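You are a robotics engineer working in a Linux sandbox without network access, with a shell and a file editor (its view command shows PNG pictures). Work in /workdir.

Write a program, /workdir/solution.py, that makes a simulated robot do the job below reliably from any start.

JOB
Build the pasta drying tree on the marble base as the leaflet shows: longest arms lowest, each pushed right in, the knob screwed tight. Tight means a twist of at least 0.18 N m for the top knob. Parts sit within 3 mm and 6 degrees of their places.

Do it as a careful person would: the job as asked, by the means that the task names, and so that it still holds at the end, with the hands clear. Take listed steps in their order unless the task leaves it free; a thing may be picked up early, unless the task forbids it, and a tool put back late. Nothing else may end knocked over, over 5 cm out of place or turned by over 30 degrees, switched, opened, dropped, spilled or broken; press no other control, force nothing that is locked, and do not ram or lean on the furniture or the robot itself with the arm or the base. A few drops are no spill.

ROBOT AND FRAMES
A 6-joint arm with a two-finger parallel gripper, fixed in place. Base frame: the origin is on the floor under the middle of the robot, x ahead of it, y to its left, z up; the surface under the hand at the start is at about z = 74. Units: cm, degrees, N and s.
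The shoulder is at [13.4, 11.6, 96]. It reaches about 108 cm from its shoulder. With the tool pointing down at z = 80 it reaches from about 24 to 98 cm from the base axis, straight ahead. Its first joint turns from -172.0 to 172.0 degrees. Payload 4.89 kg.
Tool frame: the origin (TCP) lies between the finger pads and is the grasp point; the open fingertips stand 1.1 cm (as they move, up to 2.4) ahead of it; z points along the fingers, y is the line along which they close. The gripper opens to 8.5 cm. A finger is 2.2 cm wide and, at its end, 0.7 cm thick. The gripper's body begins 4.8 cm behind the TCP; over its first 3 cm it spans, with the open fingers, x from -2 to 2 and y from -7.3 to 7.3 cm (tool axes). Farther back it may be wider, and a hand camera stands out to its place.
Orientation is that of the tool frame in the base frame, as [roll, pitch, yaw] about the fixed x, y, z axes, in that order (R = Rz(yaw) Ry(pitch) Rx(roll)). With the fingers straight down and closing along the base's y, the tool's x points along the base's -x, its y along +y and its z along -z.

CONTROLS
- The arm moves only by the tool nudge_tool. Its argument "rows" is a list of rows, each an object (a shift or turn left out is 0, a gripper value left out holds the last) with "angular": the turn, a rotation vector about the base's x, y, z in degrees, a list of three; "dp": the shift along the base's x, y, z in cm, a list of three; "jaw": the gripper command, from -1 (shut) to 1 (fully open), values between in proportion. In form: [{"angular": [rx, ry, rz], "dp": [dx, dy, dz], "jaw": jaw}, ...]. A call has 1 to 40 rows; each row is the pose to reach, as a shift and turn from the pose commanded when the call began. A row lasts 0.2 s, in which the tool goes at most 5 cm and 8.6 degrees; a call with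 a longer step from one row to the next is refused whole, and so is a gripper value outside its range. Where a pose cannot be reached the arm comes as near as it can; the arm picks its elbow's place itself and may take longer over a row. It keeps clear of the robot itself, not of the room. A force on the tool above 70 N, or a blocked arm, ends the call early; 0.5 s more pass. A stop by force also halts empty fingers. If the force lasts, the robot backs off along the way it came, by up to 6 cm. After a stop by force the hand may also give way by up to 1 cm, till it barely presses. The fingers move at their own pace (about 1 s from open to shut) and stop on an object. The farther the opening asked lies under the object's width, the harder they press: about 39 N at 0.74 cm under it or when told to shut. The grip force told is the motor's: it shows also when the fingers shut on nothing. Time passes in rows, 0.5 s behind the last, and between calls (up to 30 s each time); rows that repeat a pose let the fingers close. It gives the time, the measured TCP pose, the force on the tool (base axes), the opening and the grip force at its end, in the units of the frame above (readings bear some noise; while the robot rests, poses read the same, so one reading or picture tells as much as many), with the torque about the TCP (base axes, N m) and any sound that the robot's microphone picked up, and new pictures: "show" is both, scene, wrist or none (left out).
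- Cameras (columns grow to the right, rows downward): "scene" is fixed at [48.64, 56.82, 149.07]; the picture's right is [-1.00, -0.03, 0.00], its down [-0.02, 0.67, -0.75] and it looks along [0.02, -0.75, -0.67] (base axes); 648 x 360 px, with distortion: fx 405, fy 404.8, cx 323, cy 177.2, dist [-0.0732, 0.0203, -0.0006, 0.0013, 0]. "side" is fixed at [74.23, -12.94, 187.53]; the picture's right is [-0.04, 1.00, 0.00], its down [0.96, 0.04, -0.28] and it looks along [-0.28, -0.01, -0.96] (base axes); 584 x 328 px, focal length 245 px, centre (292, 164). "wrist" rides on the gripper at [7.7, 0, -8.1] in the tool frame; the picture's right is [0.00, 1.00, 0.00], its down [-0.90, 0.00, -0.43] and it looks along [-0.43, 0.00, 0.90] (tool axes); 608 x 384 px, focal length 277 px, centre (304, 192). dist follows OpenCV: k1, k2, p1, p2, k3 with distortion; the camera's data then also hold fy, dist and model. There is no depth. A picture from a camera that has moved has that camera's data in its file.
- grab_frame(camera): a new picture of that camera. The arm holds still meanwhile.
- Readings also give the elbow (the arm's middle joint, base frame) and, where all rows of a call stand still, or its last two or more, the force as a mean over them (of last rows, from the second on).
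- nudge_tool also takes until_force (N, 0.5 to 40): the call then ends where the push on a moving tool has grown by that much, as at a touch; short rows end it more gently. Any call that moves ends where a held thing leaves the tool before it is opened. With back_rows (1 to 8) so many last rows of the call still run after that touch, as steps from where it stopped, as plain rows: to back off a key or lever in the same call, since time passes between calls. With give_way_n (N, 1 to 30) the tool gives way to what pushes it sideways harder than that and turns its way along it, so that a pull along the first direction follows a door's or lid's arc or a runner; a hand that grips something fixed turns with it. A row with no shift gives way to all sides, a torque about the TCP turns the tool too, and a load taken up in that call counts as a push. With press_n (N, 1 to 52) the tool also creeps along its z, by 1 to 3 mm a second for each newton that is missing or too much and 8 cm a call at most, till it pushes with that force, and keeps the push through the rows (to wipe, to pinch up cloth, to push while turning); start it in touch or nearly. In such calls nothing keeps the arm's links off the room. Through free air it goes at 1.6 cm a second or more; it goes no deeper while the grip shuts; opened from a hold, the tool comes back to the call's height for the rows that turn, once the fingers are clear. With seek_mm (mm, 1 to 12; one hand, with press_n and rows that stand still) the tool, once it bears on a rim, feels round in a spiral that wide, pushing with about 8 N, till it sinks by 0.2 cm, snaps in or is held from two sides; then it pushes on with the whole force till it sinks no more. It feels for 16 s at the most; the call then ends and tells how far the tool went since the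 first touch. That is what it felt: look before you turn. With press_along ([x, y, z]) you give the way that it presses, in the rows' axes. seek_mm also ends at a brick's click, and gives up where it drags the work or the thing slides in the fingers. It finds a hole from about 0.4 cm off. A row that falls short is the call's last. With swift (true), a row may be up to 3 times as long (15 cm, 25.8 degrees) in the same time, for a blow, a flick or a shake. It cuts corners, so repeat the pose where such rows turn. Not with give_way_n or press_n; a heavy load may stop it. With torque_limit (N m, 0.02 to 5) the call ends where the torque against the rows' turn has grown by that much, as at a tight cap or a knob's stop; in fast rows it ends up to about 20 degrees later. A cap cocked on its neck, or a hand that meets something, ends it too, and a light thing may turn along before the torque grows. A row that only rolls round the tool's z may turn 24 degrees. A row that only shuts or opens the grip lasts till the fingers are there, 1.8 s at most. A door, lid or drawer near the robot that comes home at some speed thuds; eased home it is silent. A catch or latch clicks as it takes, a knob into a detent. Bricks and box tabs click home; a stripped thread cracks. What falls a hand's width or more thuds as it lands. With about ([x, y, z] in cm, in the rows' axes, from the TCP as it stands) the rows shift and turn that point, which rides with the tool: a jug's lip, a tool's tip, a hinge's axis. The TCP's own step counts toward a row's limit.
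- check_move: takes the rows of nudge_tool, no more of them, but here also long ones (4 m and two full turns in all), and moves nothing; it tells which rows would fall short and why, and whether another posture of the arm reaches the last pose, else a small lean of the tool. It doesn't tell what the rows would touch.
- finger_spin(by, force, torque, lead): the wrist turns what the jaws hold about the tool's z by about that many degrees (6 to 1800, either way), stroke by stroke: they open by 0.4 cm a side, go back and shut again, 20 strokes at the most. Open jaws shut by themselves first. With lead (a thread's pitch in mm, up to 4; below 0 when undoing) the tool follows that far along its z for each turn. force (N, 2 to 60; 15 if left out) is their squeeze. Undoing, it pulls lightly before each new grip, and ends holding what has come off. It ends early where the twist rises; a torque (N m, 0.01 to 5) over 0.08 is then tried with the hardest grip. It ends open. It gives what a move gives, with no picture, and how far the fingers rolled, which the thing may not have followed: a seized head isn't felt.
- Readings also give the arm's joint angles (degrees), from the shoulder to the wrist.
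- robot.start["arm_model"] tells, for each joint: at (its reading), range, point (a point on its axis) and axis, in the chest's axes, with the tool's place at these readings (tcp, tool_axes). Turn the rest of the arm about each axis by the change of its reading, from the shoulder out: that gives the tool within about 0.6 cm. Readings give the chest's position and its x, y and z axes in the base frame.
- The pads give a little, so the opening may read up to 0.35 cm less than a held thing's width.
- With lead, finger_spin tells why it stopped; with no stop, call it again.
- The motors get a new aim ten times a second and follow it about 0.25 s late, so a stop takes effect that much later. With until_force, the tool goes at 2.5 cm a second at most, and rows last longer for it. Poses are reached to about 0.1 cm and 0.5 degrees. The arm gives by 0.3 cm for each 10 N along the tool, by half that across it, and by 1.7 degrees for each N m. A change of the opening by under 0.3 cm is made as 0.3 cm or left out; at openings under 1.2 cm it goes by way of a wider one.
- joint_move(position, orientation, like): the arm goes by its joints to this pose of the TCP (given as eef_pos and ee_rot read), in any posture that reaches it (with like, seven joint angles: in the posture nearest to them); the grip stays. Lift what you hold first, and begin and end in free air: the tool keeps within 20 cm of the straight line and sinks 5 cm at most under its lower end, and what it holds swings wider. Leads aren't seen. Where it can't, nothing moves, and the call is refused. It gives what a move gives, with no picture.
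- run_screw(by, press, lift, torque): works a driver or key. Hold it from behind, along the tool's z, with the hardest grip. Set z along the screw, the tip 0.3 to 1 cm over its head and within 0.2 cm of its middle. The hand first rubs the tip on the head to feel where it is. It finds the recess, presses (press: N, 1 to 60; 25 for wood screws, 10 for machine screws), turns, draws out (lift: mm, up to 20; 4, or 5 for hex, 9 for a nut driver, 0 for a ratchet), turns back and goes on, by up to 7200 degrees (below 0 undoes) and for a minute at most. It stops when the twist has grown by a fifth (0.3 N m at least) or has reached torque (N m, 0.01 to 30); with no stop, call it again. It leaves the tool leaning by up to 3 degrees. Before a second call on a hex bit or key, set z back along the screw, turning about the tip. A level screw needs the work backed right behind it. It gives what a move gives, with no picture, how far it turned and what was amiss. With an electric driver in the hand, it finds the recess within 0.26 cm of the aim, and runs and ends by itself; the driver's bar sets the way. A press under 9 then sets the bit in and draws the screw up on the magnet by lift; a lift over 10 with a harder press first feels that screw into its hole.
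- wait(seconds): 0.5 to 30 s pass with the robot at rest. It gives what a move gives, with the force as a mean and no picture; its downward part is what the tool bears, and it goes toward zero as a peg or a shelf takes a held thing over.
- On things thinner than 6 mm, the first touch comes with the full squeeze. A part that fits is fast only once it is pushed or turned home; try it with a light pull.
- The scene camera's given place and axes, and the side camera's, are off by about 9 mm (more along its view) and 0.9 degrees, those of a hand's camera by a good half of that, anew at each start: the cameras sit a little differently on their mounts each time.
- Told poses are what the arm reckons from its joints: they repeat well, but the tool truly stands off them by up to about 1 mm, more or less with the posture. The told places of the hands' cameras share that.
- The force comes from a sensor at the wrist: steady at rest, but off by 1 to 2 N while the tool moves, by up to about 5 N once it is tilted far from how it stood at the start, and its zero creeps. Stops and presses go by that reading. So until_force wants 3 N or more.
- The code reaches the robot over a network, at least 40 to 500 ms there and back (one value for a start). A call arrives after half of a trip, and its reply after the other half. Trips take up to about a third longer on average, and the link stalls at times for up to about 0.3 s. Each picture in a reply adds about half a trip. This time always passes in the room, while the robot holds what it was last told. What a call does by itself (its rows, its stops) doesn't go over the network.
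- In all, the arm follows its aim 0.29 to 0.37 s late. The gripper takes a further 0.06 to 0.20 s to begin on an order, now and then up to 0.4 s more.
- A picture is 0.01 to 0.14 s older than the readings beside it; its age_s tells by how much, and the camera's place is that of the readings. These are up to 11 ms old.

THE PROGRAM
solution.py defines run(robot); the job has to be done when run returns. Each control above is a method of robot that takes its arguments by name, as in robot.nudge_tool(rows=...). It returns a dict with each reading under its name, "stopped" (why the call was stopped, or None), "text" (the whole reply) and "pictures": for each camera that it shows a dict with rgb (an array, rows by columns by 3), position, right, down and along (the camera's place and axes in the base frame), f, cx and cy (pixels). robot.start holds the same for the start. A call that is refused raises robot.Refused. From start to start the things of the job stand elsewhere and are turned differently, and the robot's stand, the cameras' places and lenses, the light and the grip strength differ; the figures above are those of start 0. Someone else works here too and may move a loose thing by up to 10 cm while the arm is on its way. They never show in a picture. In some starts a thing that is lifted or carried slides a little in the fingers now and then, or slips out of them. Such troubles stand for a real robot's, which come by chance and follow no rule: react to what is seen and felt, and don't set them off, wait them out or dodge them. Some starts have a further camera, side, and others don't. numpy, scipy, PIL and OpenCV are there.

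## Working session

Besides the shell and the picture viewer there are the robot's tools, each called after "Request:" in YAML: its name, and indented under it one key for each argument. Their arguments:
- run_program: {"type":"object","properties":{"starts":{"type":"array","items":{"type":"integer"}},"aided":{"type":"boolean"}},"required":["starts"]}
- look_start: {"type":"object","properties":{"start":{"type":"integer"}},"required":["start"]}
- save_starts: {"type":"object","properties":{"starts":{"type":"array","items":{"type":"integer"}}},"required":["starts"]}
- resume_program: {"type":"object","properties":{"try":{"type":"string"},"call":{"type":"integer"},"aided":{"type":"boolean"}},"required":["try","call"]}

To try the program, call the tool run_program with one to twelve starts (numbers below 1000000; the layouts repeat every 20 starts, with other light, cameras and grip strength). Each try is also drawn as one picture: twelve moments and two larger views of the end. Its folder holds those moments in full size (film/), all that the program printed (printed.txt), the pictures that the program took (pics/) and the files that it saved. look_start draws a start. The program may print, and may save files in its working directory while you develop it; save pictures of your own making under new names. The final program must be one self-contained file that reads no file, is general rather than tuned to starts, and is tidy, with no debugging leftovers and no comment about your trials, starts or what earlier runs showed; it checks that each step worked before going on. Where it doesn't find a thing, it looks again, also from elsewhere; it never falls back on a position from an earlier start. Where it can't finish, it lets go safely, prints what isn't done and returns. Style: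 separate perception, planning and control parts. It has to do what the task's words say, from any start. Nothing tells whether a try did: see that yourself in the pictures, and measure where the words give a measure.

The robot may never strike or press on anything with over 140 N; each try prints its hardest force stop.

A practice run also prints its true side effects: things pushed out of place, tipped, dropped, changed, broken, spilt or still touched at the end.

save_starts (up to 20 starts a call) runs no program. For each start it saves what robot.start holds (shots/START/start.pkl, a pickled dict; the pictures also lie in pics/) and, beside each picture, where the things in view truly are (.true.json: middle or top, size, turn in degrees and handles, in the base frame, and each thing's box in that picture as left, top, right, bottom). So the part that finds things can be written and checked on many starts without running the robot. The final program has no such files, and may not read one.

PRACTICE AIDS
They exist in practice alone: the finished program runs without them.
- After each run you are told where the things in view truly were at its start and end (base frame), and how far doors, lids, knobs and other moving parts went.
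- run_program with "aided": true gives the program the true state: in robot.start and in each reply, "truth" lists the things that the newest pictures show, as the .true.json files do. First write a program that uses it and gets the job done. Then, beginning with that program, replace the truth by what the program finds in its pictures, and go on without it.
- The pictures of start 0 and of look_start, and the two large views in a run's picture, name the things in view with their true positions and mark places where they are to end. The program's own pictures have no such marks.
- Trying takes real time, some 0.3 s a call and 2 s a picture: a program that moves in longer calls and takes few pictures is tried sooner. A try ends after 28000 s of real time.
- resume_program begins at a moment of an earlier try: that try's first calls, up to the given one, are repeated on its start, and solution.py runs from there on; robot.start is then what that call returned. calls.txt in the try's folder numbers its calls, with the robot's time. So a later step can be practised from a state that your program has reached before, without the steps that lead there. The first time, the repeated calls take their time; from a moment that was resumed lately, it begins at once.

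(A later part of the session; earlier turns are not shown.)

```bash
cd /workdir && cat src/a2b_fit.py src/a2bb_rod.py
```

```text
# ---- Fitting a shape to the edges in pictures ----

FLANK, RIM, HOLE = range(3)  # sorts of edges: the long sides of an arm, all other outlines, and mouths of holes


def contour(kind, eye):
    """Samples of the edges that a shape shows to an eye in its own frame.

    Rows of point, tangent, direction away from the wood, and the sort of edge."""
    spacing = max(0.1, np.linalg.norm(eye) / 90)
    (radii, levels), steps = kind.profile.T, np.diff(kind.profile, axis=0)
    normals = np.r_[[(0, -1)], unit(steps[:, ::-1] * (1, -1)), [(0, 1)]]
    found = []

    def add(points, tangents, outward, sort):
        points, tangents, outward = np.broadcast_arrays(points, tangents, outward)
        found.append(np.c_[points, tangents, outward, np.full(len(points), sort)])

    for radius, level, below, above in zip(radii, levels, normals, normals[1:]):
        out = heading(np.linspace(0, 360, int(6.3 * radius / spacing) + 12, endpoint=False))
        points = radius * out + level * UP
        lower, upper = (dot(n[0] * out + n[1] * UP, eye - points) for n in (below, above))
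        edge = lower * upper < 0
        if below[0] * above[1] > below[1] * above[0]:
            add(points[edge], np.cross(UP, out[edge]), (below + above)[0] * out[edge] + (below + above)[1] * UP, RIM)
    for (radius, level), step, normal in zip(kind.profile, steps, normals[1:]):
        cosine = (radius - normal[1] / normal[0] * (eye[2] - level)) / (np.hypot(*eye[:2]) + 1e-9)
        count = int(np.linalg.norm(step) / spacing)
        if abs(cosine) < 1 and count:
            for out in heading(azimuth(eye) + np.degrees(np.arccos(cosine)) * np.array([1, -1])):
                along = step[0] * out + step[1] * UP
                shares = (np.arange(count)[:, None] + 0.5) / count
                add(radius * out + level * UP + shares * along, along, normal[0] * out + normal[1] * UP,
                    FLANK if kind.family == "arm" else RIM)

    end = np.sign(eye[2]) * levels[-1] * UP
    out = heading(np.arange(0, 360, 15.0))
    if abs(unit(eye - end)[2]) > 0.4 and kind.family == "sleeve":
        add(end - 0.1 * unit(end) + ROUND_BORE / 2 * out, np.cross(UP, out), -out, HOLE)
    if abs(unit(eye - end)[2]) > 0.4 and kind.family == "hub":
        for face in out[::6]:
            along = np.cross(UP, face)
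            shares = np.linspace(-0.3, 0.3, int(3 / spacing))[:, None]
            add(end + SQUARE_BORE / 2 * face + shares * along, along, -face, HOLE)
    for axis in heading(np.array(kind.sockets)):
        if unit(eye - kind.radius * axis) @ axis > 0.15:
            spokes = out[:, :1] * np.cross(UP, axis) + out[:, 1:2] * UP
            depth = np.sqrt(kind.radius ** 2 - (SOCKET_WIDTH / 2 * out[:, :1]) ** 2)
            add(depth * axis + SOCKET_WIDTH / 2 * spokes, np.cross(axis, spokes), -spokes, HOLE)

    samples = np.vstack(found)
    sight = samples[:, None, :3] + np.geomspace(0.2, 8, 16)[:, None] * unit(eye - samples[:, :3])[:, None]
    inside = np.interp(sight[..., 2], levels, radii, left=0, right=0) - np.hypot(sight[..., 0], sight[..., 1])
    return samples[inside.max(1) < 0.03]


def behind_fingers(view, points):
    """Which points the fingers hide, or come close to hiding."""
    local, eye = (place(inverse(view.tool), each) for each in (points, view.camera[:3, 3]))
    x, y, z = np.moveaxis(local[:, None] + np.linspace(0, 0.9, 90)[:, None] * (eye - local)[:, None], -1, 0)
    gap, back = view.opening / 2, fingertip(view.opening) - z
    pads = (np.abs(x) < 1.25) & (np.abs(np.abs(y) - gap - 0.6) < 0.85) & (back > -0.1) & (back < 4)
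    links = (np.abs(x) < 2.0) & (np.abs(y) < 7.5) & (back > 3.7) & ((np.abs(y) > gap - 0.6) | (z < -3.9))
    return (pads | links).any(1)


def in_sight(view, points, screens):
    """Which points the picture shows. The screens are solids that may hide them."""
    seen = view.shows(view.project(points)) & ~behind_fingers(view, points)
    for screen in screens:
        seen &= ~screen.hides(points, view.camera[:3, 3])
    return seen


def find_edges(view, pixels, normals, wooden, darkening, reach):
    """Along each normal: how far off the best edge lies, and its weight from 0 to 1.

    An edge may lead from wood to something else if wooden is set, and from bright to dark where darkening is."""
    steps = np.arange(-reach - 3, reach + 3.1, 0.5)
    rgb = view.colours(pixels[:, None] + steps[:, None] * normals[:, None])
    warm, bright = warmth(rgb) - view.hand_camera.cast, brightness(rgb)
    wood = np.maximum(ramp(warm, 0.12, 0.3), ramp(rgb[..., 0], 195, 240))
    inner, outer, steps = np.s_[:, 1:-9], np.s_[:, 9:-1], steps[5:-5]
    darker = bright[inner] - bright[outer]
    stands_out = np.maximum(warm[inner] - warm[outer], 0) * 2 + 0.7 * darker * (1 - ramp(warm[outer], 0.3, 0.6))
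    stands_out = np.maximum(stands_out, np.maximum(1.5 * (warm[inner] - warm[outer]), 0.3 * np.abs(darker)))
    likely = np.maximum(darkening[:, None] * 1.5 * darker, wooden * stands_out * wood[inner])
    slope = np.linalg.norm(rgb[:, 6:-4] - rgb[:, 4:-6], axis=-1)
    before, here, after = slope[:, :-2], slope[:, 1:-1], slope[:, 2:]
    score = np.tanh(2 * likely[:, 1:-1]) * np.tanh(here / 20) * ((here >= before) & (here > after))
    best = np.arange(len(pixels)), np.argmax(score * np.exp(-0.5 * (steps[1:-1] / reach) ** 2), 1)
    vertex = 0.25 * (before - after)[best] / np.minimum((before - 2 * here + after)[best], -1e-6)
    return steps[1:-1][best[1]] + np.clip(vertex, -0.25, 0.25), np.maximum(score[best], 0)


@dataclass
class Fit:
    pose: np.ndarray
    support: np.ndarray  # for each sort of edge, the share that the pictures bear out; NaN if none is in view

    @property
    def outer(self):
        """The lesser support of flanks and rims."""
        return np.nan_to_num(np.fmin(self.support[FLANK], self.support[RIM]))

    @property
    def overall(self):
        return np.nansum(self.support) / max(np.isfinite(self.support).sum(), 1)


def fit(kind, guess, views, spread, reaches=(8, 5, 3, 2, 2), held=False, screens=()):
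    """Refines the pose of a shape; spread is how sure the guess is, along and about its own axes.

    A held shape's pose is in the tool frame."""
    change = np.zeros(7)  # the last entry: by how many pixels blur swells the outline
    prior = 1 / np.r_[spread, 0.3]
    for reach in reaches:
        slopes, gaps, weights, sorts = [], [], [], []
        for view in views:
            frame = (view.tool if held else np.eye(4)) @ nudged(guess, change[:6])
            samples = contour(kind, place(inverse(frame), view.camera[:3, 3]))
            points = place(frame, samples[:, :3])
            seen = in_sight(view, points, screens)
            if not seen.any():
                continue
            local, tangents, outward, sort = np.split(samples[seen], (3, 6, 9), 1)
            pixels = view.project(points[seen])
            along, away = (view.project(place(frame, local + 0.01 * d)) - pixels for d in (tangents, outward))
            normals = unit(along[:, ::-1] * (1, -1) + 1e-12)
            normals *= np.where(dot(normals, away) < 0, -1, 1)[:, None]
            stone = kind is MARBLE
            gap, weight = find_edges(view, pixels, normals, not stone, (sort[:, 0] == HOLE) | stone, reach)
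            moves = [dot(view.project(place(nudged(frame, d), local)) - pixels, normals) for d in np.eye(6) / 100]
            slopes.append(np.c_[100 * np.transpose(moves), sort != HOLE])
            gaps.append(gap - change[6] * (sort[:, 0] != HOLE))
            weights.append(weight)
            sorts.append(sort[:, 0])
        if not slopes:
            return Fit(guess, np.full(3, np.nan))
        slopes, gaps, weights, sorts = map(np.concatenate, (slopes, gaps, weights, sorts))
        step = np.zeros(7)
        for scale in (reach / 2, reach / 3, reach / 4, reach / 4):
            trust = weights / (1 + ((gaps - slopes @ step) / scale) ** 2)
            step = np.linalg.solve(slopes.T * trust @ slopes + np.diag(prior ** 2),
                                   slopes.T @ (trust * gaps) - prior ** 2 * change)
        change += step
    agree = (np.abs(gaps - slopes @ step) < 1.2) & (weights > 0.15)
    return Fit(nudged(guess, change[:6]),
               np.array([agree[sorts == sort].mean() if (sorts == sort).sum() > 4 else np.nan for sort in range(3)]))


def fit_slid(kind, guess, views):
    """Fits a held part that may have slid or tipped in the fingers since it was at the guess."""
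    spread = (0.15, 0.1, 0.04, 0.7, 1.0, 0.1) if kind in ARMS else (0.2, 0.2, 0.2, 0.3, 0.3, 6)
    up, pads = UP @ views[-1].tool[:3, :3], pose((fingertip(2 * kind.radius) - 1) * UP)
    tips = (0, 3, -3, 7, -7, 12, -12) if kind.slender else [0]
    fits = []
    for down, ahead, tip in [*product((0, 0.3, 0.6, 1.0), [0], tips), *product((0, 0.5), (0.5, -0.5), [0])]:
        slide = ahead * np.cross(up, (0, 1, 0)) - down * up
        start = shifted(pads @ pose(0, turn(0, tip, 0)) @ inverse(pads) @ guess, slide)
        found = fit(kind, start, views, spread, (5, 3, 2, 2), held=True)
        fits.append((found.overall - 0.1 * np.linalg.norm(slide) - 0.015 * abs(tip), found))
        if fits[0][0] > 0.85:
            break
    return max(fits, key=lambda each: each[0])[1]


def fit_held(kind, guess, views):
    """The pose in the tool frame of a part that was gripped at the guess; None for an arm that is far from there.

    The camera can hardly tell the height of an arm or the knob, so that is kept unless it is clearly off."""
    spread = (0.01, 0.1, 0.15, 0.7, 0.05, 0.1) if kind in ARMS else (0.2, 0.2, 0.01, 0.3, 0.3, 6)
    kept = fit(kind, guess, views, spread, (5, 3, 2, 2), held=True)
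    if kind in ARMS and kept.outer > 0.6 and abs(offset(guess, kept.pose)[2]) < 0.12:
        return kept.pose
    slid = fit_slid(kind, guess, views)
    if kind in ARMS:
        return slid.pose if slid.outer > 0.65 else kept.pose if kept.outer > 0.35 else None
    if slid.outer > 0.4 and (kind is not KNOB or abs(offset(guess, slid.pose)[2]) > 0.3):
        return slid.pose
    return kept.pose if kept.outer > 0.3 else guess


def settled(part):
    """The pose set exactly upright, or level for an arm, on what it rests on; None if it isn't close to such a one."""
    kind, axis = part.kind, part.pose[:3, 2]
    if kind in ARMS and abs(axis[2]) < 0.03:
        heights, axis = (RACK_HEIGHT, kind.radius, kind.radius + MARBLE.length), axis * (1, 1, 0)
    else:
        heights, axis = (kind.length / 2, kind.length / 2 + MARBLE.length) * int(part.stands), axis * UP
    return next((swung(part.pose, axis, TABLE + height) for height in heights
                 if abs(part.centre[2] - TABLE - height) < 0.25), None)


def fit_resting(part, views, screens, reaches, askew=False):
    """Fits a part at the height and slope given or, if that is allowed, askew. A hub's yaw need not be known."""
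    kind, guess = part.kind, part.pose
    spread = (0.5, 0.5, 0.05, 0.1, 0.1, 10) if kind not in ARMS else (0.02, 0.4, 0.5, 3, 0.1, 0.1)
    if askew:
        free = (0.5, 0.5, 0.5, 3, 3, spread[5])
        found = fit(kind, guess, views, free, reaches, screens=screens)
        guess, reaches = settled(Part(kind, found.pose)), (3, 2, 2)
        if guess is None:
            guess, spread = found.pose, free
    found = fit(kind, guess, views, spread, reaches, screens=screens)
    if kind.family == "hub" and found.outer > 0.5 and not found.support[HOLE] > 0.8:
        turned = [fit(kind, found.pose @ upright(0, yaw), views, spread, (4, 3, 2, 2), screens=screens)
                  for yaw in range(0, 90, 15)]
        found = max(turned, key=lambda each: np.nansum(each.support))
    return found


def looks_right(part, views, screens):
    """Whether an arm is pale and even all along, which tells it from the rails and ledges of a rack."""
    if part.kind not in ARMS:
        return True
    half, looks = part.kind.length / 2, []
    axis = place(part.pose, np.arange(0.4 - half, half - 0.3, 0.4)[:, None] * UP)
    for view in views:
        points = axis[in_sight(view, axis, screens)]
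        if len(points) > 8:
            across = unit(np.cross(part.pose[:3, 2], view.camera[:3, 3] - part.centre))
            rgb = view.colours(view.project(points + np.array([0, -0.9, 0.9])[:, None, None] * across))
            warm, bright = warmth(rgb) - view.hand_camera.cast, brightness(rgb)
            stands_out = ((bright[0] > bright[1:] + 0.03) | (warm[1:] < 0.15)).all(0)
            uneven = np.percentile(np.abs(bright[0, 2:] - bright[0, :-2]), 75)
            looks.append((0.58 - np.median(warm[0]), 0.13 - uneven, stands_out.mean() - 0.55))
    return bool(looks) and np.median(looks, 0).min() > 0


def fit_marble(guess, views, screens=()):
    return fit(MARBLE, guess, views, (1, 1, 0.05, 0.1, 0.1, 0.1), screens=screens)


def marble_has_stayed(site, views):
    found = fit_marble(site.marble.pose, views, site.tree()[1:])
    return found.outer > 0.4 and np.linalg.norm(offset(site.marble.pose, found.pose)[:2]) < 0.25


def fit_on_rod(site, part, views):
    """Fits a sleeve or hub that has just been built in."""
    return fit(part.kind, site.rod @ part.pose, views, (0.05, 0.05, 0.1, 0.1, 0.1, 3), screens=site.tree(part)[1:])


def fit_hub(site, hub, views, screens):
    """Fits a hub that is built in; it has some play round the rod."""
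    fits = []
    for yaw in (0, 5, -5, 10, -10):
        guess = site.rod @ hub.pose @ upright(0, yaw)
        fits.append(fit(hub.kind, guess, views, (0.1, 0.1, 0.08, 0.2, 0.2, 2), screens=site.tree(hub)[1:] + screens))
        if fits[-1].support[HOLE] > 0.6:
            return fits[-1]
    return fits[0]


def sagging(kind, seat, lack):
    """The pose of an arm that hangs in its socket and lacks this much to its seat."""
    mouth = place(seat, (kind.length / 2 - SOCKET_DEPTH) * UP)
    droop = DROOP * SOCKET_DEPTH / (SOCKET_DEPTH - np.clip(lack, 0, 1.3))
    return pose(mouth, turn(*droop * np.cross(seat[:3, 2], UP))) @ pose(-mouth) @ backed(seat, lack)


def fit_in_socket(site, part, views):
    """Fits an arm that is built in."""
    fits, screens = [], site.tree(part)[1:]
    for lack, yaw in product((0, 0.5, 1.0), (0, 2, -2, 4.5, -4.5)):
        guess = sagging(part.kind, site.rod @ upright(0, yaw) @ part.pose, lack)
        found = fit(part.kind, guess, views, (0.1, 0.2, 0.3, 1, 0.5, 0.1), (6, 4, 3, 2, 2), screens=screens)
        fits.append((found.overall - 0.1 * lack - 0.01 * abs(yaw), found))
        if fits[-1][0] > 0.85:
            break
    return max(fits, key=lambda each: each[0])[1]


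# ---- The rod: its frame lies on its shoulder, with x across two of its faces ----

def rod_contour(eye):
    """Rows of point and tangent on the edges that the top of the rod shows to an eye in its frame."""
    faces, half = heading(np.arange(0, 360, 90)), ROD_WIDTH / 2
    found = []
    for face, onward in zip(faces, np.roll(faces, -1, 0)):
        found += [np.r_[half * face + share * onward, onward] for share in np.linspace(-0.35, 0.35, 20)]
        if max(eye @ face, eye @ onward) > half:
            found += [np.r_[0.96 * half * (face + onward) - depth * UP, UP] for depth in np.linspace(0.2, 3.5, 7)]
    found, middle = np.array(found), STUD.length / 2 * UP
    found = found[~Part(STUD, pose(middle)).solid(0.04).hides(found[:, :3], eye)]
    outline = contour(STUD, eye - middle)[:, :6] + np.r_[middle, 0, 0, 0]
    return np.r_[found, outline[outline[:, 2] > 0.4]]


def rod_scores(view, frame, shifts, held):
    """How well the picture's edges fit the rod, for each shift in pixels; 0 if too little of it is in view."""
    samples = rod_contour(place(inverse(frame), view.camera[:3, 3]))
    points = place(frame, samples[:, :3])
    seen = in_sight(view, points, [Solid(view.tool @ held.frame, held.half)] if held else [])
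    if seen.mean() < 0.6:
        return np.zeros(len(shifts))
    pixels = view.project(points[seen])
    x, y = unit(view.project(points[seen] + 0.01 * samples[seen, 3:] @ frame[:3, :3].T) - pixels).T
    energy = cv2.remap(view.edge_energy, np.float32(pixels + shifts[:, None]), None, cv2.INTER_LINEAR)
    return np.log1p(np.maximum(dot(energy, np.c_[y * y, -2 * x * y, x * x]), 0) / 30).mean(1)


def fit_rod(guess, views, reach, turns=(0,), held=None):
    """The rod's frame, within reach of the guess and at about one of these turns from it; None if it isn't there.

    Held is a solid in the tool frame that may hide it."""
    def pixel_shifts(view, frame, shifts):
        return view.project(frame[:3, 3] + shifts) - view.project(frame[:3, 3])

    across = np.arange(-reach, reach + 0.01, 0.04)
    shifts, frames = box_corners(across, across, (-0.08, 0, 0.08)), [guess @ upright(0, yaw) for yaw in turns]
    table = np.array([sum(rod_scores(view, frame, pixel_shifts(view, frame, shifts), held) for view in views)
                      for frame in frames])
    which, shift = np.unravel_index(table.argmax(), table.shape)
    rough = shifted(frames[which], shifts[shift])

    shifts = box_corners(*[np.arange(-3, 3.1, 0.2)] * 2)
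    frames = [rough @ upright(0, yaw) for yaw in (np.arange(-8, 8.1, 0.5) if len(turns) > 1 else [0])]
    table = np.array([[rod_scores(view, frame, shifts, held) for view in views] for frame in frames])
    which = table.max(2).sum(1).argmax()
    aside = [rod_scores(view, frames[which], 12 * heading(np.arange(0, 360, 20))[:, :2], held).mean() for view in views]
    clear = [(view, shifts[scores.argmax()]) for view, scores, ground in zip(views, table[which], aside)
             if scores.max() > ground + 1.0]
    if len(clear) < max(len(views) / 2, min(len(views), 2)):
        return None
    move = least_squares(lambda d: np.concatenate([pixel_shifts(view, rough, d) - seen for view, seen in clear] + [d]),
                         np.zeros(3), loss="soft_l1").x
    return shifted(frames[which], move * (1, 1, 0) + (guess - rough)[2, 3] * UP)
```

```bash
cd /workdir && cat src/a2c_find.py src/a3_plan.py
```

```text
# ---- Finding things in a survey ----

CELL = 0.25
Layer = namedtuple("Layer", "wood bright warm red grey")


class TopView:
    """Several pictures laid over one another on level planes, cell by cell."""

    def __init__(self, views, frame, half_sizes, screens=()):
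        self.views, self.frame, self.screens = views, frame, screens
        self.x, self.y = np.meshgrid(*[np.arange(-half, half, CELL) for half in half_sizes])
        self.maps, self.layers = [], {}
        for view in views:
            hand, cast = view.hand_mask(12), view.hand_camera.cast
            warm, bright = warmth(view.smooth) - cast, brightness(view.smooth)
            grey = (warm > -0.1) & (warm < 0.3) & ~hand
            grey[:, :120] = grey[:, -120:] = False
            bright -= np.percentile(bright[grey], 30) if grey.any() else 0
            red = np.log((view.smooth[..., 0] + 8) / (view.smooth[..., 1] + 8)) - cast / 2
            ground = cv2.morphologyEx(np.where(hand, 0, bright), cv2.MORPH_OPEN, np.ones((45, 45)))
            tint, glare = ramp(warm, 0.0, 0.12), ramp(view.smooth[..., 0], 215, 240)
            wood = np.max([ramp(warm, 0.18, 0.32), ramp(bright - ground, 0.15, 0.4) * np.maximum(tint, glare),
                           tint * glare], 0)
            maps = np.float32(np.dstack([wood, bright, warm, red]))
            maps[hand] = np.nan
            self.maps.append(maps)

    def cells(self, height):
        return place(self.frame, np.dstack([self.x, self.y, np.full_like(self.x, height)]))

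    def layer(self, height):
        """How the cells look at this height above the table, to the pictures that show them."""
        if height not in self.layers:
            cells, total, count, least = self.cells(height), 0, 0, np.nan
            for view, maps in zip(self.views, self.maps):
                seen = cv2.remap(maps, np.float32(view.project(cells)), None, cv2.INTER_LINEAR,
                                 borderValue=(np.nan,) * 4)
                shown = np.isfinite(seen[..., 0])
                for screen in self.screens:
                    shown[shown] = ~screen.hides(cells[shown], view.camera[:3, 3])
                grey = (np.abs(seen[..., 1] + 0.07) < 0.53) & (np.abs(seen[..., 2] - 0.1) < 0.2)
                total = total + np.where(shown[..., None], np.dstack([seen, 2 * np.float32(grey) - 1]), 0)
                count, least = count + shown, np.fmin(least, np.where(shown, seen[..., 0], np.nan))
            wood, *others = np.float32(np.moveaxis(total, -1, 0) / np.maximum(count, 1))
            self.layers[height] = Layer(np.float32(np.nan_to_num(least) + wood ** 2) / 2, *others)
        return self.layers[height]

    def point(self, index, height):
        return place(self.frame, [self.x.flat[index], self.y.flat[index], height])

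    def pick(self, image, local):
        """The image's values at points in this view's own frame."""
        column, row = (np.clip(np.rint((local[..., i] - axis.flat[0]) / CELL).astype(int), 0, image.shape[1 - i] - 1)
                       for i, axis in enumerate((self.x, self.y)))
        return image[row, column]

    def within(self, solid, margin):
        """The cells that lie within the margin of a solid, at the height of its middle."""
        return solid.distance(self.cells(solid.frame[2, 3] - self.frame[2, 3])) < margin


def ring_mean(image, inner, outer):
    reach = np.arange(-int(outer / CELL), int(outer / CELL) + 1) * CELL
    radius = np.hypot(reach, reach[:, None])
    kernel = np.float32((radius >= inner) & (radius <= outer))
    return cv2.filter2D(np.float32(image), -1, kernel / kernel.sum())


def find_marble(top):
    """The pose of the white disc that is brighter than the table all round."""
    layer = top.layer(MARBLE.length)
    white = cv2.GaussianBlur(np.minimum(layer.bright, 0.7), (0, 0), 1.5)
    steps = [np.minimum(np.roll(white, inner, (0, 1)) - np.roll(white, outer, (0, 1)), 0.3)
             for out in heading(np.arange(0, 360, 15))[:, :2] / CELL
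             for inner, outer in [np.rint([out * (MARBLE.radius - 0.8), out * (MARBLE.radius + 1.5)]).astype(int)]]
    score = np.mean(steps, 0) - ring_mean(np.abs(layer.warm), 0, MARBLE.radius - 1)
    return upright(top.point(score.argmax(), MARBLE.length / 2)) if score.max() > 0.1 else None


def find_leaflet(top):
    """The leaflet's frame, from the bright edges of its sheet; the top view's x points away from the robot."""
    heights = (0.0, 4.0, 9.0, 14.0)
    layers = [cv2.GaussianBlur(top.layer(height).bright, (0, 0), 1.0) for height in heights]
    half = LEAFLET_WIDTH / 2
    edge = [(0, (0, y), (1, 0)) for y in np.linspace(2 - half, half - 2, 12)]
    edge += [(level, (height * LEAFLET_DEPTH / LEAFLET_HEIGHT, side * half), (0, -side))
             for level, height in enumerate(heights) for side in (1, -1) if level]

    def score(places, reach):
        ahead, left = heading(places[:, 2])[:, :2], heading(places[:, 2] + 90)[:, :2]
        total = 0
        for level, (x, y), (dx, dy) in edge:
            inside, outside = (top.pick(layers[level], places[:, :2] + (x + d * dx) * ahead + (y + d * dy) * left)
                               for d in (reach, -reach))
            total += np.clip(inside - outside, -0.3, 0.3)
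        return total / len(edge)

    places = box_corners(top.x[0, ::5], top.y[::5, 0], np.arange(-60, 61, 3))
    best = places[score(places, 1.3).argmax()]
    places = best + box_corners(*[np.arange(-2, 2.1, 0.25)] * 2, np.arange(-4, 4.1, 0.5))
    scores = score(places, 0.5)
    x, y, yaw = places[scores.argmax()]
    return top.frame @ upright((x, y, 0), yaw) if scores.max() > 0.12 else None


def find_table(top):
    """The table as a slab with its x pointing away from the robot: the rectangle that holds the most grey."""
    votes = np.pad(top.layer(0.0).grey[1:-1, 1:-1], 1, constant_values=-1)
    reach, found = np.arange(-90, 90, 0.5), []
    for yaw in np.arange(-45.0, 45.0):
        turned = top.pick(votes, reach[:, None, None] * heading(yaw) + reach[:, None] * heading(yaw + 90))
        score = cv2.blur(turned, (int(2 * TABLE_WIDTH), int(2 * TABLE_DEPTH)))
        found.append((score.max(), yaw, *reach[list(np.unravel_index(score.argmax(), score.shape))]))
    _, yaw, x, y = max(found)
    return Solid(top.frame @ upright(0, yaw) @ pose((x, y, -2)), (TABLE_DEPTH / 2, TABLE_WIDTH / 2, 2.0))


def peaks(score, least, count):
    """The flat indices of the highest local maxima."""
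    found = np.flatnonzero((score > least) & (score == cv2.dilate(score, np.ones((9, 9)))))
    return found[np.argsort(-score.flat[found])][:count]


def wrong_colour(kind, layer):
    """From 0 to 1, how badly the wood round each cell suits a sleeve, hub or knob of this kind."""
    return ramp(ring_mean(layer.red, 0.8, kind.radius - 0.4), *((0.24, 0.14) if kind.dark else (0.22, 0.32)))


def standing_candidates(top, kind, allowed):
    """Places where a sleeve, hub or knob may stand on the table, as (score, part)."""
    head, foot = top.layer(2.6 if kind is KNOB else kind.length), top.layer(1.0)
    score = np.minimum(ring_mean(head.wood, 0.8, kind.radius - 0.25), ring_mean(foot.wood, 0, kind.radius - 0.3) + 0.2)
    around = [ring_mean(wood, kind.radius + 0.3, kind.radius + 1.0) for wood in (head.wood, foot.wood + 0.1)]
    score -= np.minimum(*around) + wrong_colour(kind, head)
    return [(score.flat[index], Part(kind, upright(top.point(index, kind.length / 2))))
            for index in peaks(np.float32(score * allowed), 0.25, 6)]


def lying_candidates(top, kind, height, allowed):
    """Places where a level arm may have its axis at this height, as (score, part)."""
    layer = top.layer(height)
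    body, looks = layer.wood * ramp(layer.warm, 0.75, 0.6), np.dstack([layer.bright, layer.warm])
    rows, columns = np.indices(body.shape, np.float32)
    steps = np.arange(-kind.length / 2 - 1.4, kind.length / 2 + 1.5, 0.1)
    best, yaws = np.zeros((2, *body.shape), np.float32)
    for yaw in np.arange(0, 180, 2.0):
        along, across = heading(yaw)[:2] / CELL, heading(yaw + 90)[:2] * (kind.radius + 0.4) / CELL
        flanks = [cv2.remap(looks, np.float32(columns + side * across[0]), np.float32(rows + side * across[1]),
                            cv2.INTER_LINEAR) for side in (-1, 1)]
        brighter, warmer = np.moveaxis(looks - flanks, -1, 0)
        ridge = np.float32(body * ramp((brighter + 0.7 * np.abs(warmer)).min(0), 0.0, 0.25) - 0.45)
        kernel, cells = np.zeros((81, 81), np.float32), np.rint(40 + steps[:, None] * along).astype(int)
        np.add.at(kernel, (cells[:, 1], cells[:, 0]), np.where(np.abs(steps) < kind.length / 2, 0.1, -0.1))
        score = cv2.filter2D(ridge, -1, kernel) / (0.55 * kind.length + 1.26)
        yaws[score > best] = yaw + azimuth(top.frame[:3, 0])
        best = np.maximum(best, score)
    return [(best.flat[index], Part(kind, lying(top.point(index, height), yaws.flat[index])))
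            for index in peaks(best * allowed, 0.3, 20)]


def outline_scores(view, kind, frame, shifts):
    """How well the picture's edges run along the outline of a shape, for each shift in pixels."""
    samples = contour(kind, place(inverse(frame), view.camera[:3, 3]))
    points, tangents, _ = np.split(samples[samples[:, 9] != HOLE], (3, 6), 1)
    pixels = view.project(place(frame, points))
    x, y = unit(view.project(place(frame, points + 0.01 * tangents)) - pixels + 1e-9).T
    ways = cv2.remap(view.edge_ways, np.float32(pixels + shifts[:, None]), None, cv2.INTER_LINEAR)
    return dot(ways, np.float32(np.c_[x * x - y * y, 2 * x * y])).mean(1)


def tumbled_candidates(top, kind, allowed, known):
    """Poses in which a sleeve, hub or knob may rest anyhow, as (score, part).

    Its outline is tried with every slope, tile by tile, wherever there is wood that is no known part."""
    low, high = sorted((kind.radius, kind.length / 2))
    middles = np.vstack([top.cells(height)[::2, ::2][wood[::2, ::2] > 0.5]
                         for height in np.arange(low - 0.1, high + 2.7, 0.5) for layer in [top.layer(height)]
                         for wood in [(ring_mean(layer.wood, 0, 1.0) - wrong_colour(kind, layer) / 2) * allowed]])
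    for part in known:
        middles = middles[part.solid().distance(middles) > 0.7]
    step = 10 if kind.slender else 20
    slopes = [upright(0, yaw)[:3, :3] @ turn(0, tilt, 0) for tilt in range(0, 181 if kind is KNOB else 101, step)
              for yaw in np.linspace(0, 360, int(360 * heading(tilt)[1] / step) + 1, endpoint=False)]
    found, tiles = [], np.floor(middles[:, :2] / 10) @ (1, 100)
    for tile in np.unique(tiles):
        here = middles[tiles == tile]
        middle = here.mean(0)
        views = [view for view in top.views if in_sight(view, here[::len(here) // 20 + 1], top.screens).mean() > 0.6]
        if len(views) > 1:
            scores = np.mean([[outline_scores(view, kind, pose(middle, slope), shifts) for slope in slopes]
                              for view in views for shifts in [view.project(here) - view.project(middle)]], 0)
            found += [(scores[i].max(), Part(kind, pose(here[scores[i].argmax()], slopes[i])))
                      for i in np.argsort(-scores.max(1))[:3]]
    return sorted(found, key=lambda each: -each[0])[:30]


def find_racks(top, parts, allowed):
    """Low boxes over the wide patches of wood that are no parts."""
    wood = (top.layer(0.5).wood > 0.5) & allowed
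    for part in parts:
        if part.kind.family != "arm":
            wood &= ~top.within(part.solid(), 0.7)
    wood = cv2.morphologyEx(np.uint8(wood), cv2.MORPH_CLOSE, np.ones((3, 3)))
    wood = cv2.morphologyEx(wood, cv2.MORPH_OPEN, cv2.getStructuringElement(cv2.MORPH_ELLIPSE, (17, 17)))
    racks = []
    for outline in cv2.findContours(wood, cv2.RETR_EXTERNAL, cv2.CHAIN_APPROX_NONE)[0]:
        (x, y), (length, width), yaw = cv2.minAreaRect(outline)
        frame = top.frame @ upright((top.x.flat[0] + x * CELL, top.y.flat[0] + y * CELL, 0), yaw)
        racks.append(Solid(frame, (length * CELL / 2 + 0.3, width * CELL / 2 + 0.3, RACK_HEIGHT)))
    return racks


def overlap(one, other):
    line = place(one.pose, np.linspace(-0.5, 0.5, 20)[:, None] * one.kind.length * UP)
    return np.mean(other.solid().distance(line) < 0.05) > 0.2


def confirmed(top, candidates, kinds, known, askew):
    """The known parts and the best candidates that the pictures bear out, as many of each kind as are listed."""
    ranked, parts = [], list(known)
    for score, part in candidates:
        if not any(overlap(part, other) for other in known):
            found = fit_resting(part, top.views, top.screens, (6, 4, 3, 2) if askew else (4, 3, 2), askew)
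            merit = (found.outer if part.kind in ARMS else max(found.outer, found.overall)) + score / 2
            part = Part(part.kind, found.pose)
            if found.outer > 0.5 and merit > (0.85 if askew else 1.0) and looks_right(part, top.views, top.screens):
                ranked.append((merit, part))
    for _, part in sorted(ranked, key=lambda each: -each[0]):
        if (part.kind in missing(kinds, parts)
                and not any(overlap(part, other) or overlap(other, part) for other in parts)):
            parts.append(part)
    return parts


def missing(kinds, parts):
    """The kinds of which there are fewer parts than are listed."""
    return [kind for kind in dict.fromkeys(kinds) if sum(part.kind is kind for part in parts) < kinds.count(kind)]


def find_parts(top, kinds, allowed, expected):
    """The loose parts of these kinds that are as expected or as laid out."""
    candidates = [(0.9, part) for part in expected]
    for kind in missing(kinds, []):
        candidates += (lying_candidates(top, kind, RACK_HEIGHT, allowed) if kind in ARMS
                       else standing_candidates(top, kind, allowed))
    return confirmed(top, candidates, kinds, [], False)


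def find_fallen(top, kinds, allowed, known):
    """The known parts, and those of the others that are found in any pose."""
    candidates = []
    for kind in missing(kinds, known):
        if kind not in ARMS:
            candidates += tumbled_candidates(top, kind, allowed, known)
            continue
        for height in (0.5, 1.3, RACK_HEIGHT, 2.9):
            candidates += [(score, Part(kind, part.pose @ pose(0, turn(0, slope, 0))))
                           for score, part in lying_candidates(top, kind, height, allowed) for slope in (0, 14, -14)]
    return confirmed(top, candidates, kinds, known, True)

# ======================================================================================
# Planning: kinematics, clearances, routes and grasps.
# ======================================================================================

SHOULDER = np.array([6.0, 0.0, 96.0])
UPPER_ARM, FOREARM, SIDE_STEP, WRIST_STEP, HAND_LENGTH = 42.5, 39.2, 13.4, 10.0, 24.21
# Narrower than the joints' own ranges where the arm would stretch out, or meet itself or the robot's mast.
JOINT_LOW = np.array([-104.5, -20.0, 6.0, -62.0, 18.0, -173.0])
JOINT_HIGH = np.array([35.0, 108.0, 152.0, 265.0, 142.0, 173.0])


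def forward(joints):
    """For rows of six joint angles: the tool poses, and the corners of the arm from shoulder to wrist."""
    _, lift, bend, pitch, swing, roll = np.radians(joints).T[..., None]
    out = heading(joints[:, 0])
    side = np.cross(UP, out)
    elbow = SHOULDER + UPPER_ARM * (np.sin(lift) * out + np.cos(lift) * UP)
    forearm_end = elbow + FOREARM * (np.sin(lift + bend) * out + np.cos(lift + bend) * UP)
    slope = lift + bend - pitch
    ahead = np.cos(slope) * out - np.sin(slope) * UP
    wrist = forearm_end + SIDE_STEP * side + WRIST_STEP * ahead
    z = np.cross(side, ahead) * np.sin(swing) + side * np.cos(swing)
    x = -ahead * np.cos(roll) - np.cross(z, ahead) * np.sin(roll)
    poses = np.tile(np.eye(4), (len(joints), 1, 1))
    poses[:, :3] = np.stack([x, np.cross(z, x), z, wrist + HAND_LENGTH * z], -1)
    corners = [SHOULDER + SIDE_STEP * side, elbow + SIDE_STEP * side, elbow, forearm_end,
               forearm_end + SIDE_STEP * side, wrist]
    return poses, np.stack(corners, 1)


def joints_for(poses):
    """Joint angles, elbow up, for each tool pose; stretched out where it is too far, NaN where it is too near."""
    poses = np.asarray(poses)
    x, z = poses[:, :3, 0], poses[:, :3, 2]
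    wrist = poses[:, :3, 3] - HAND_LENGTH * z - SHOULDER
    with np.errstate(invalid="ignore"):
        base = np.arctan2(wrist[:, 1], wrist[:, 0]) - np.arcsin(SIDE_STEP / np.hypot(*wrist[:, :2].T))
        out = heading(np.degrees(base))
        swing = np.arccos(dot(z, np.cross(UP, out)))
        slope = np.arctan2(-dot(z, out), -z[:, 2])
        ahead = np.cos(slope)[:, None] * out - np.sin(slope)[:, None] * UP
        end = wrist - WRIST_STEP * ahead
    reach, height = dot(end, out), end[:, 2]
    cosine = (reach ** 2 + height ** 2 - UPPER_ARM ** 2 - FOREARM ** 2) / (2 * UPPER_ARM * FOREARM)
    bend = np.arccos(np.clip(cosine, -1, 1))
    lift = np.arctan2(reach, height) - np.arctan2(FOREARM * np.sin(bend), UPPER_ARM + FOREARM * np.cos(bend))
    roll = np.arctan2(-dot(x, np.cross(z, ahead)), -dot(x, ahead))
    return np.degrees(np.stack([base, lift, bend, lift + bend - slope, swing, roll], -1))


def joint_room(joints):
    """Degrees to the nearest joint limit; below 0 outside of them or out of reach."""
    return np.nan_to_num(np.minimum(joints - JOINT_LOW, JOINT_HIGH - joints).min(-1), nan=-99.0)


FREE = 3.0  # a gap that is as good as any wider one
STAND = Solid(upright(SHOULDER - 30 * UP), (21.0, 24.0))
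# The arm as balls: (link, share of the way along it, shift to its left, radius). Its long links are wider than high.
ARM_BALLS = np.array([(0, s, left, 6.0) for s in (0.4, 0.55, 0.7, 0.85) for left in (-1.5, 1.5)]
                     + [(1, s, 0, 7.0) for s in (-0.1, 0.4, 0.9)]
                     + [(2, s, left, 5.9 - 1.2 * s) for s in np.linspace(0.1, 0.9, 10) for left in (-1.75, 1.75)]
                     + [(3, s, 0, 4.7) for s in (-0.18, 0.1, 0.4, 0.7, 1)]
                     + [(4, s, 0, 4.7) for s in (-0.25, 0.35, 0.7, 1)])


def hand_balls(opening):
    """The gripper and its camera as balls (x, y, z, radius) in the tool frame."""
    gap, tip = opening / 2, fingertip(opening)
    pad = [(0, 0), (0.75, 0), (1.25, 0.7), (1.25, 1.7), (1.25, 2.7), (1.25, 3.7), (0, 1.5)]
    knuckle = 4.4 + opening / 8
    finger = [(x, gap + y, tip - back, 0.05) for x in (-1.1, -0.37, 0.37, 1.1) for y, back in pad]
    finger += [(0, gap + 0.9, tip - 4.4, 1.6), (0, (gap + 0.9 + knuckle) / 2, (tip - 10.9) / 2, 2.1),
               (0, knuckle, -6.5, 2.3), (0, 2.2, -7.0, 2.7)]
    body = [(0, 0, -6.8, 2.5), (0, 0, -10, 4.3), (8.2, 0, -9.2, 2.0), (5.5, 0, -10, 1.8), (-4, 0, -9.7, 2.8)]
    body += [(0, 0, z, 4.6) for z in (-13.5, -17, -20.5, -26.6)]
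    return np.vstack([finger, np.array(finger) * (1, -1, 1, 1), body])


def segment_distance(points, start, end):
    along = (end - start)[:, None]
    share = np.clip(dot(points - start[:, None], along) / dot(along, along), 0, 1)
    return np.linalg.norm(points - start[:, None] - share[..., None] * along, axis=-1)


def gaps(joints, balls, solids):
    """The gaps that the arm, with these balls on its tool, leaves to each solid and to itself, for each posture."""
    poses, corners = forward(joints)
    hand = balls[:, :3] @ poses[:, :3, :3].transpose(0, 2, 1) + poses[:, None, :3, 3]
    link, share, left = ARM_BALLS[:, 0].astype(int), ARM_BALLS[:, 1:2], ARM_BALLS[:, 2:3]
    arm = corners[:, link] * (1 - share) + corners[:, link + 1] * share + left * heading(joints[:, :1] + 90)
    points, radii = np.concatenate([arm, hand], 1), np.r_[ARM_BALLS[:, 3], balls[:, 3]]
    middles = points.mean(0)
    reach = np.linalg.norm(points - middles, axis=-1).max(0) + radii + FREE
    found = [(solid.distance(points[:, near]) - radii[near]).min(1, initial=FREE)
             for solid in solids for near in [solid.distance(middles) < reach]]
    wrist = np.argmax(link == 3)
    found.append((STAND.distance(points[:, wrist:]) - radii[wrist:]).min(1))
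    for link, radius in ((0, 7.0), (2, 5.0)):
        found.append((segment_distance(hand, corners[:, link], corners[:, link + 1]) - radius - balls[:, 3]).min(1))
    return np.array(found)


def clearance(joints, balls, solids):
    return gaps(joints, balls, solids).min(0)


def sweep(start, end, step):
    """Postures from one to another, about step degrees apart."""
    return np.linspace(start, end, int(np.abs(end - start).max() / step) + 2)


def effort(start, end):
    return np.abs((end - start) * (2.0, 2.0, 1.5, 1.0, 1.0, 1.0)).max(-1)


def exits(start, balls, solids, sidestep=True):
    """Clear ways from a posture into the free air above it, each as the postures at its corners."""
    tool = forward(start[None])[0][0]
    least = min(clearance(start[None], balls, solids)[0] - 0.15, 1.0)

    def clear(via):
        room = clearance(sweep(start, via, 1.5), balls, solids) if joint_room(via) > -1.5 else [-1]
        return min(room) > least and room[-1] > 1.5

    inward = unit((SHOULDER - tool[:3, 3]) * (1, 1, 0))
    moves = [rise * UP + pull * inward - back * tool[:3, 2] for rise, (pull, back)
             in product((0, 5, 11, 18, 27, 38), ((0, 0), (0, 6), (8, 0), (18, 0), (30, 0), (-8, 0)))]
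    found = [[start, via] for via in joints_for([shifted(tool, move) for move in moves]) if clear(via)]
    if sidestep and not any(forward(way[-1][None])[0][0, 2, 3] > TABLE + 34 for way in found):
        steps = np.random.default_rng(0).normal(size=(150, 6)) * (4, 6, 8, 10, 10, 10)
        for via in islice(filter(clear, start + steps), 5):
            found += [[start] + way for way in exits(via, balls, solids, False)]
    return found


def route(start, goal, balls, solids):
    """The quickest clear way between two tool poses, as the postures at its corners."""
    first, last = joints_for([start, goal])
    if joint_room(last) < -1.5:
        raise Trouble("the pose is out of reach")
    direct = clearance(sweep(first, last, 1.5), balls, solids)
    if direct.min() > min(direct[0] - 0.15, direct[-1] - 0.15, 2.0) and effort(first, last) < 25 or direct.min() > 2:
        return [first, last]
    ways = [(out + back[::-1], len(out))
            for out, back in product(exits(first, balls, solids), exits(last, balls, solids))]
    for way, i in sorted(ways, key=lambda each: effort(np.array(each[0][1:]), each[0][:-1]).sum()):
        if all(clearance(sweep(way[i - 1], way[i], step), balls, solids).min() > 1.5 for step in (15.0, 1.5)):
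            return way
    raise Trouble("no clear way was found")


def viewpoints(target, distance, yaws, tilts, row=150):
    """Tool poses whose camera sees the target at this distance, in this row of its middle column."""
    sight = place(CAMERA_MOUNT, distance * unit([0, (row - 192) / 277, 1]))
    axes = [leaning(yaw, tilt) for yaw, tilt in product(yaws, tilts)]
    return np.array([pose(target - each @ sight, each) for each in axes])


def cheapest(poses, costs, balls, solids, gap=2.0):
    """The pose of least cost among those that are in reach and clear, or None."""
    joints = joints_for(poses)
    able = np.flatnonzero(joint_room(joints) > 3)
    able = able[clearance(joints[able], balls, solids) > gap] if len(able) else able
    return poses[able[np.argmin(np.asarray(costs)[able])]] if len(able) else None
```

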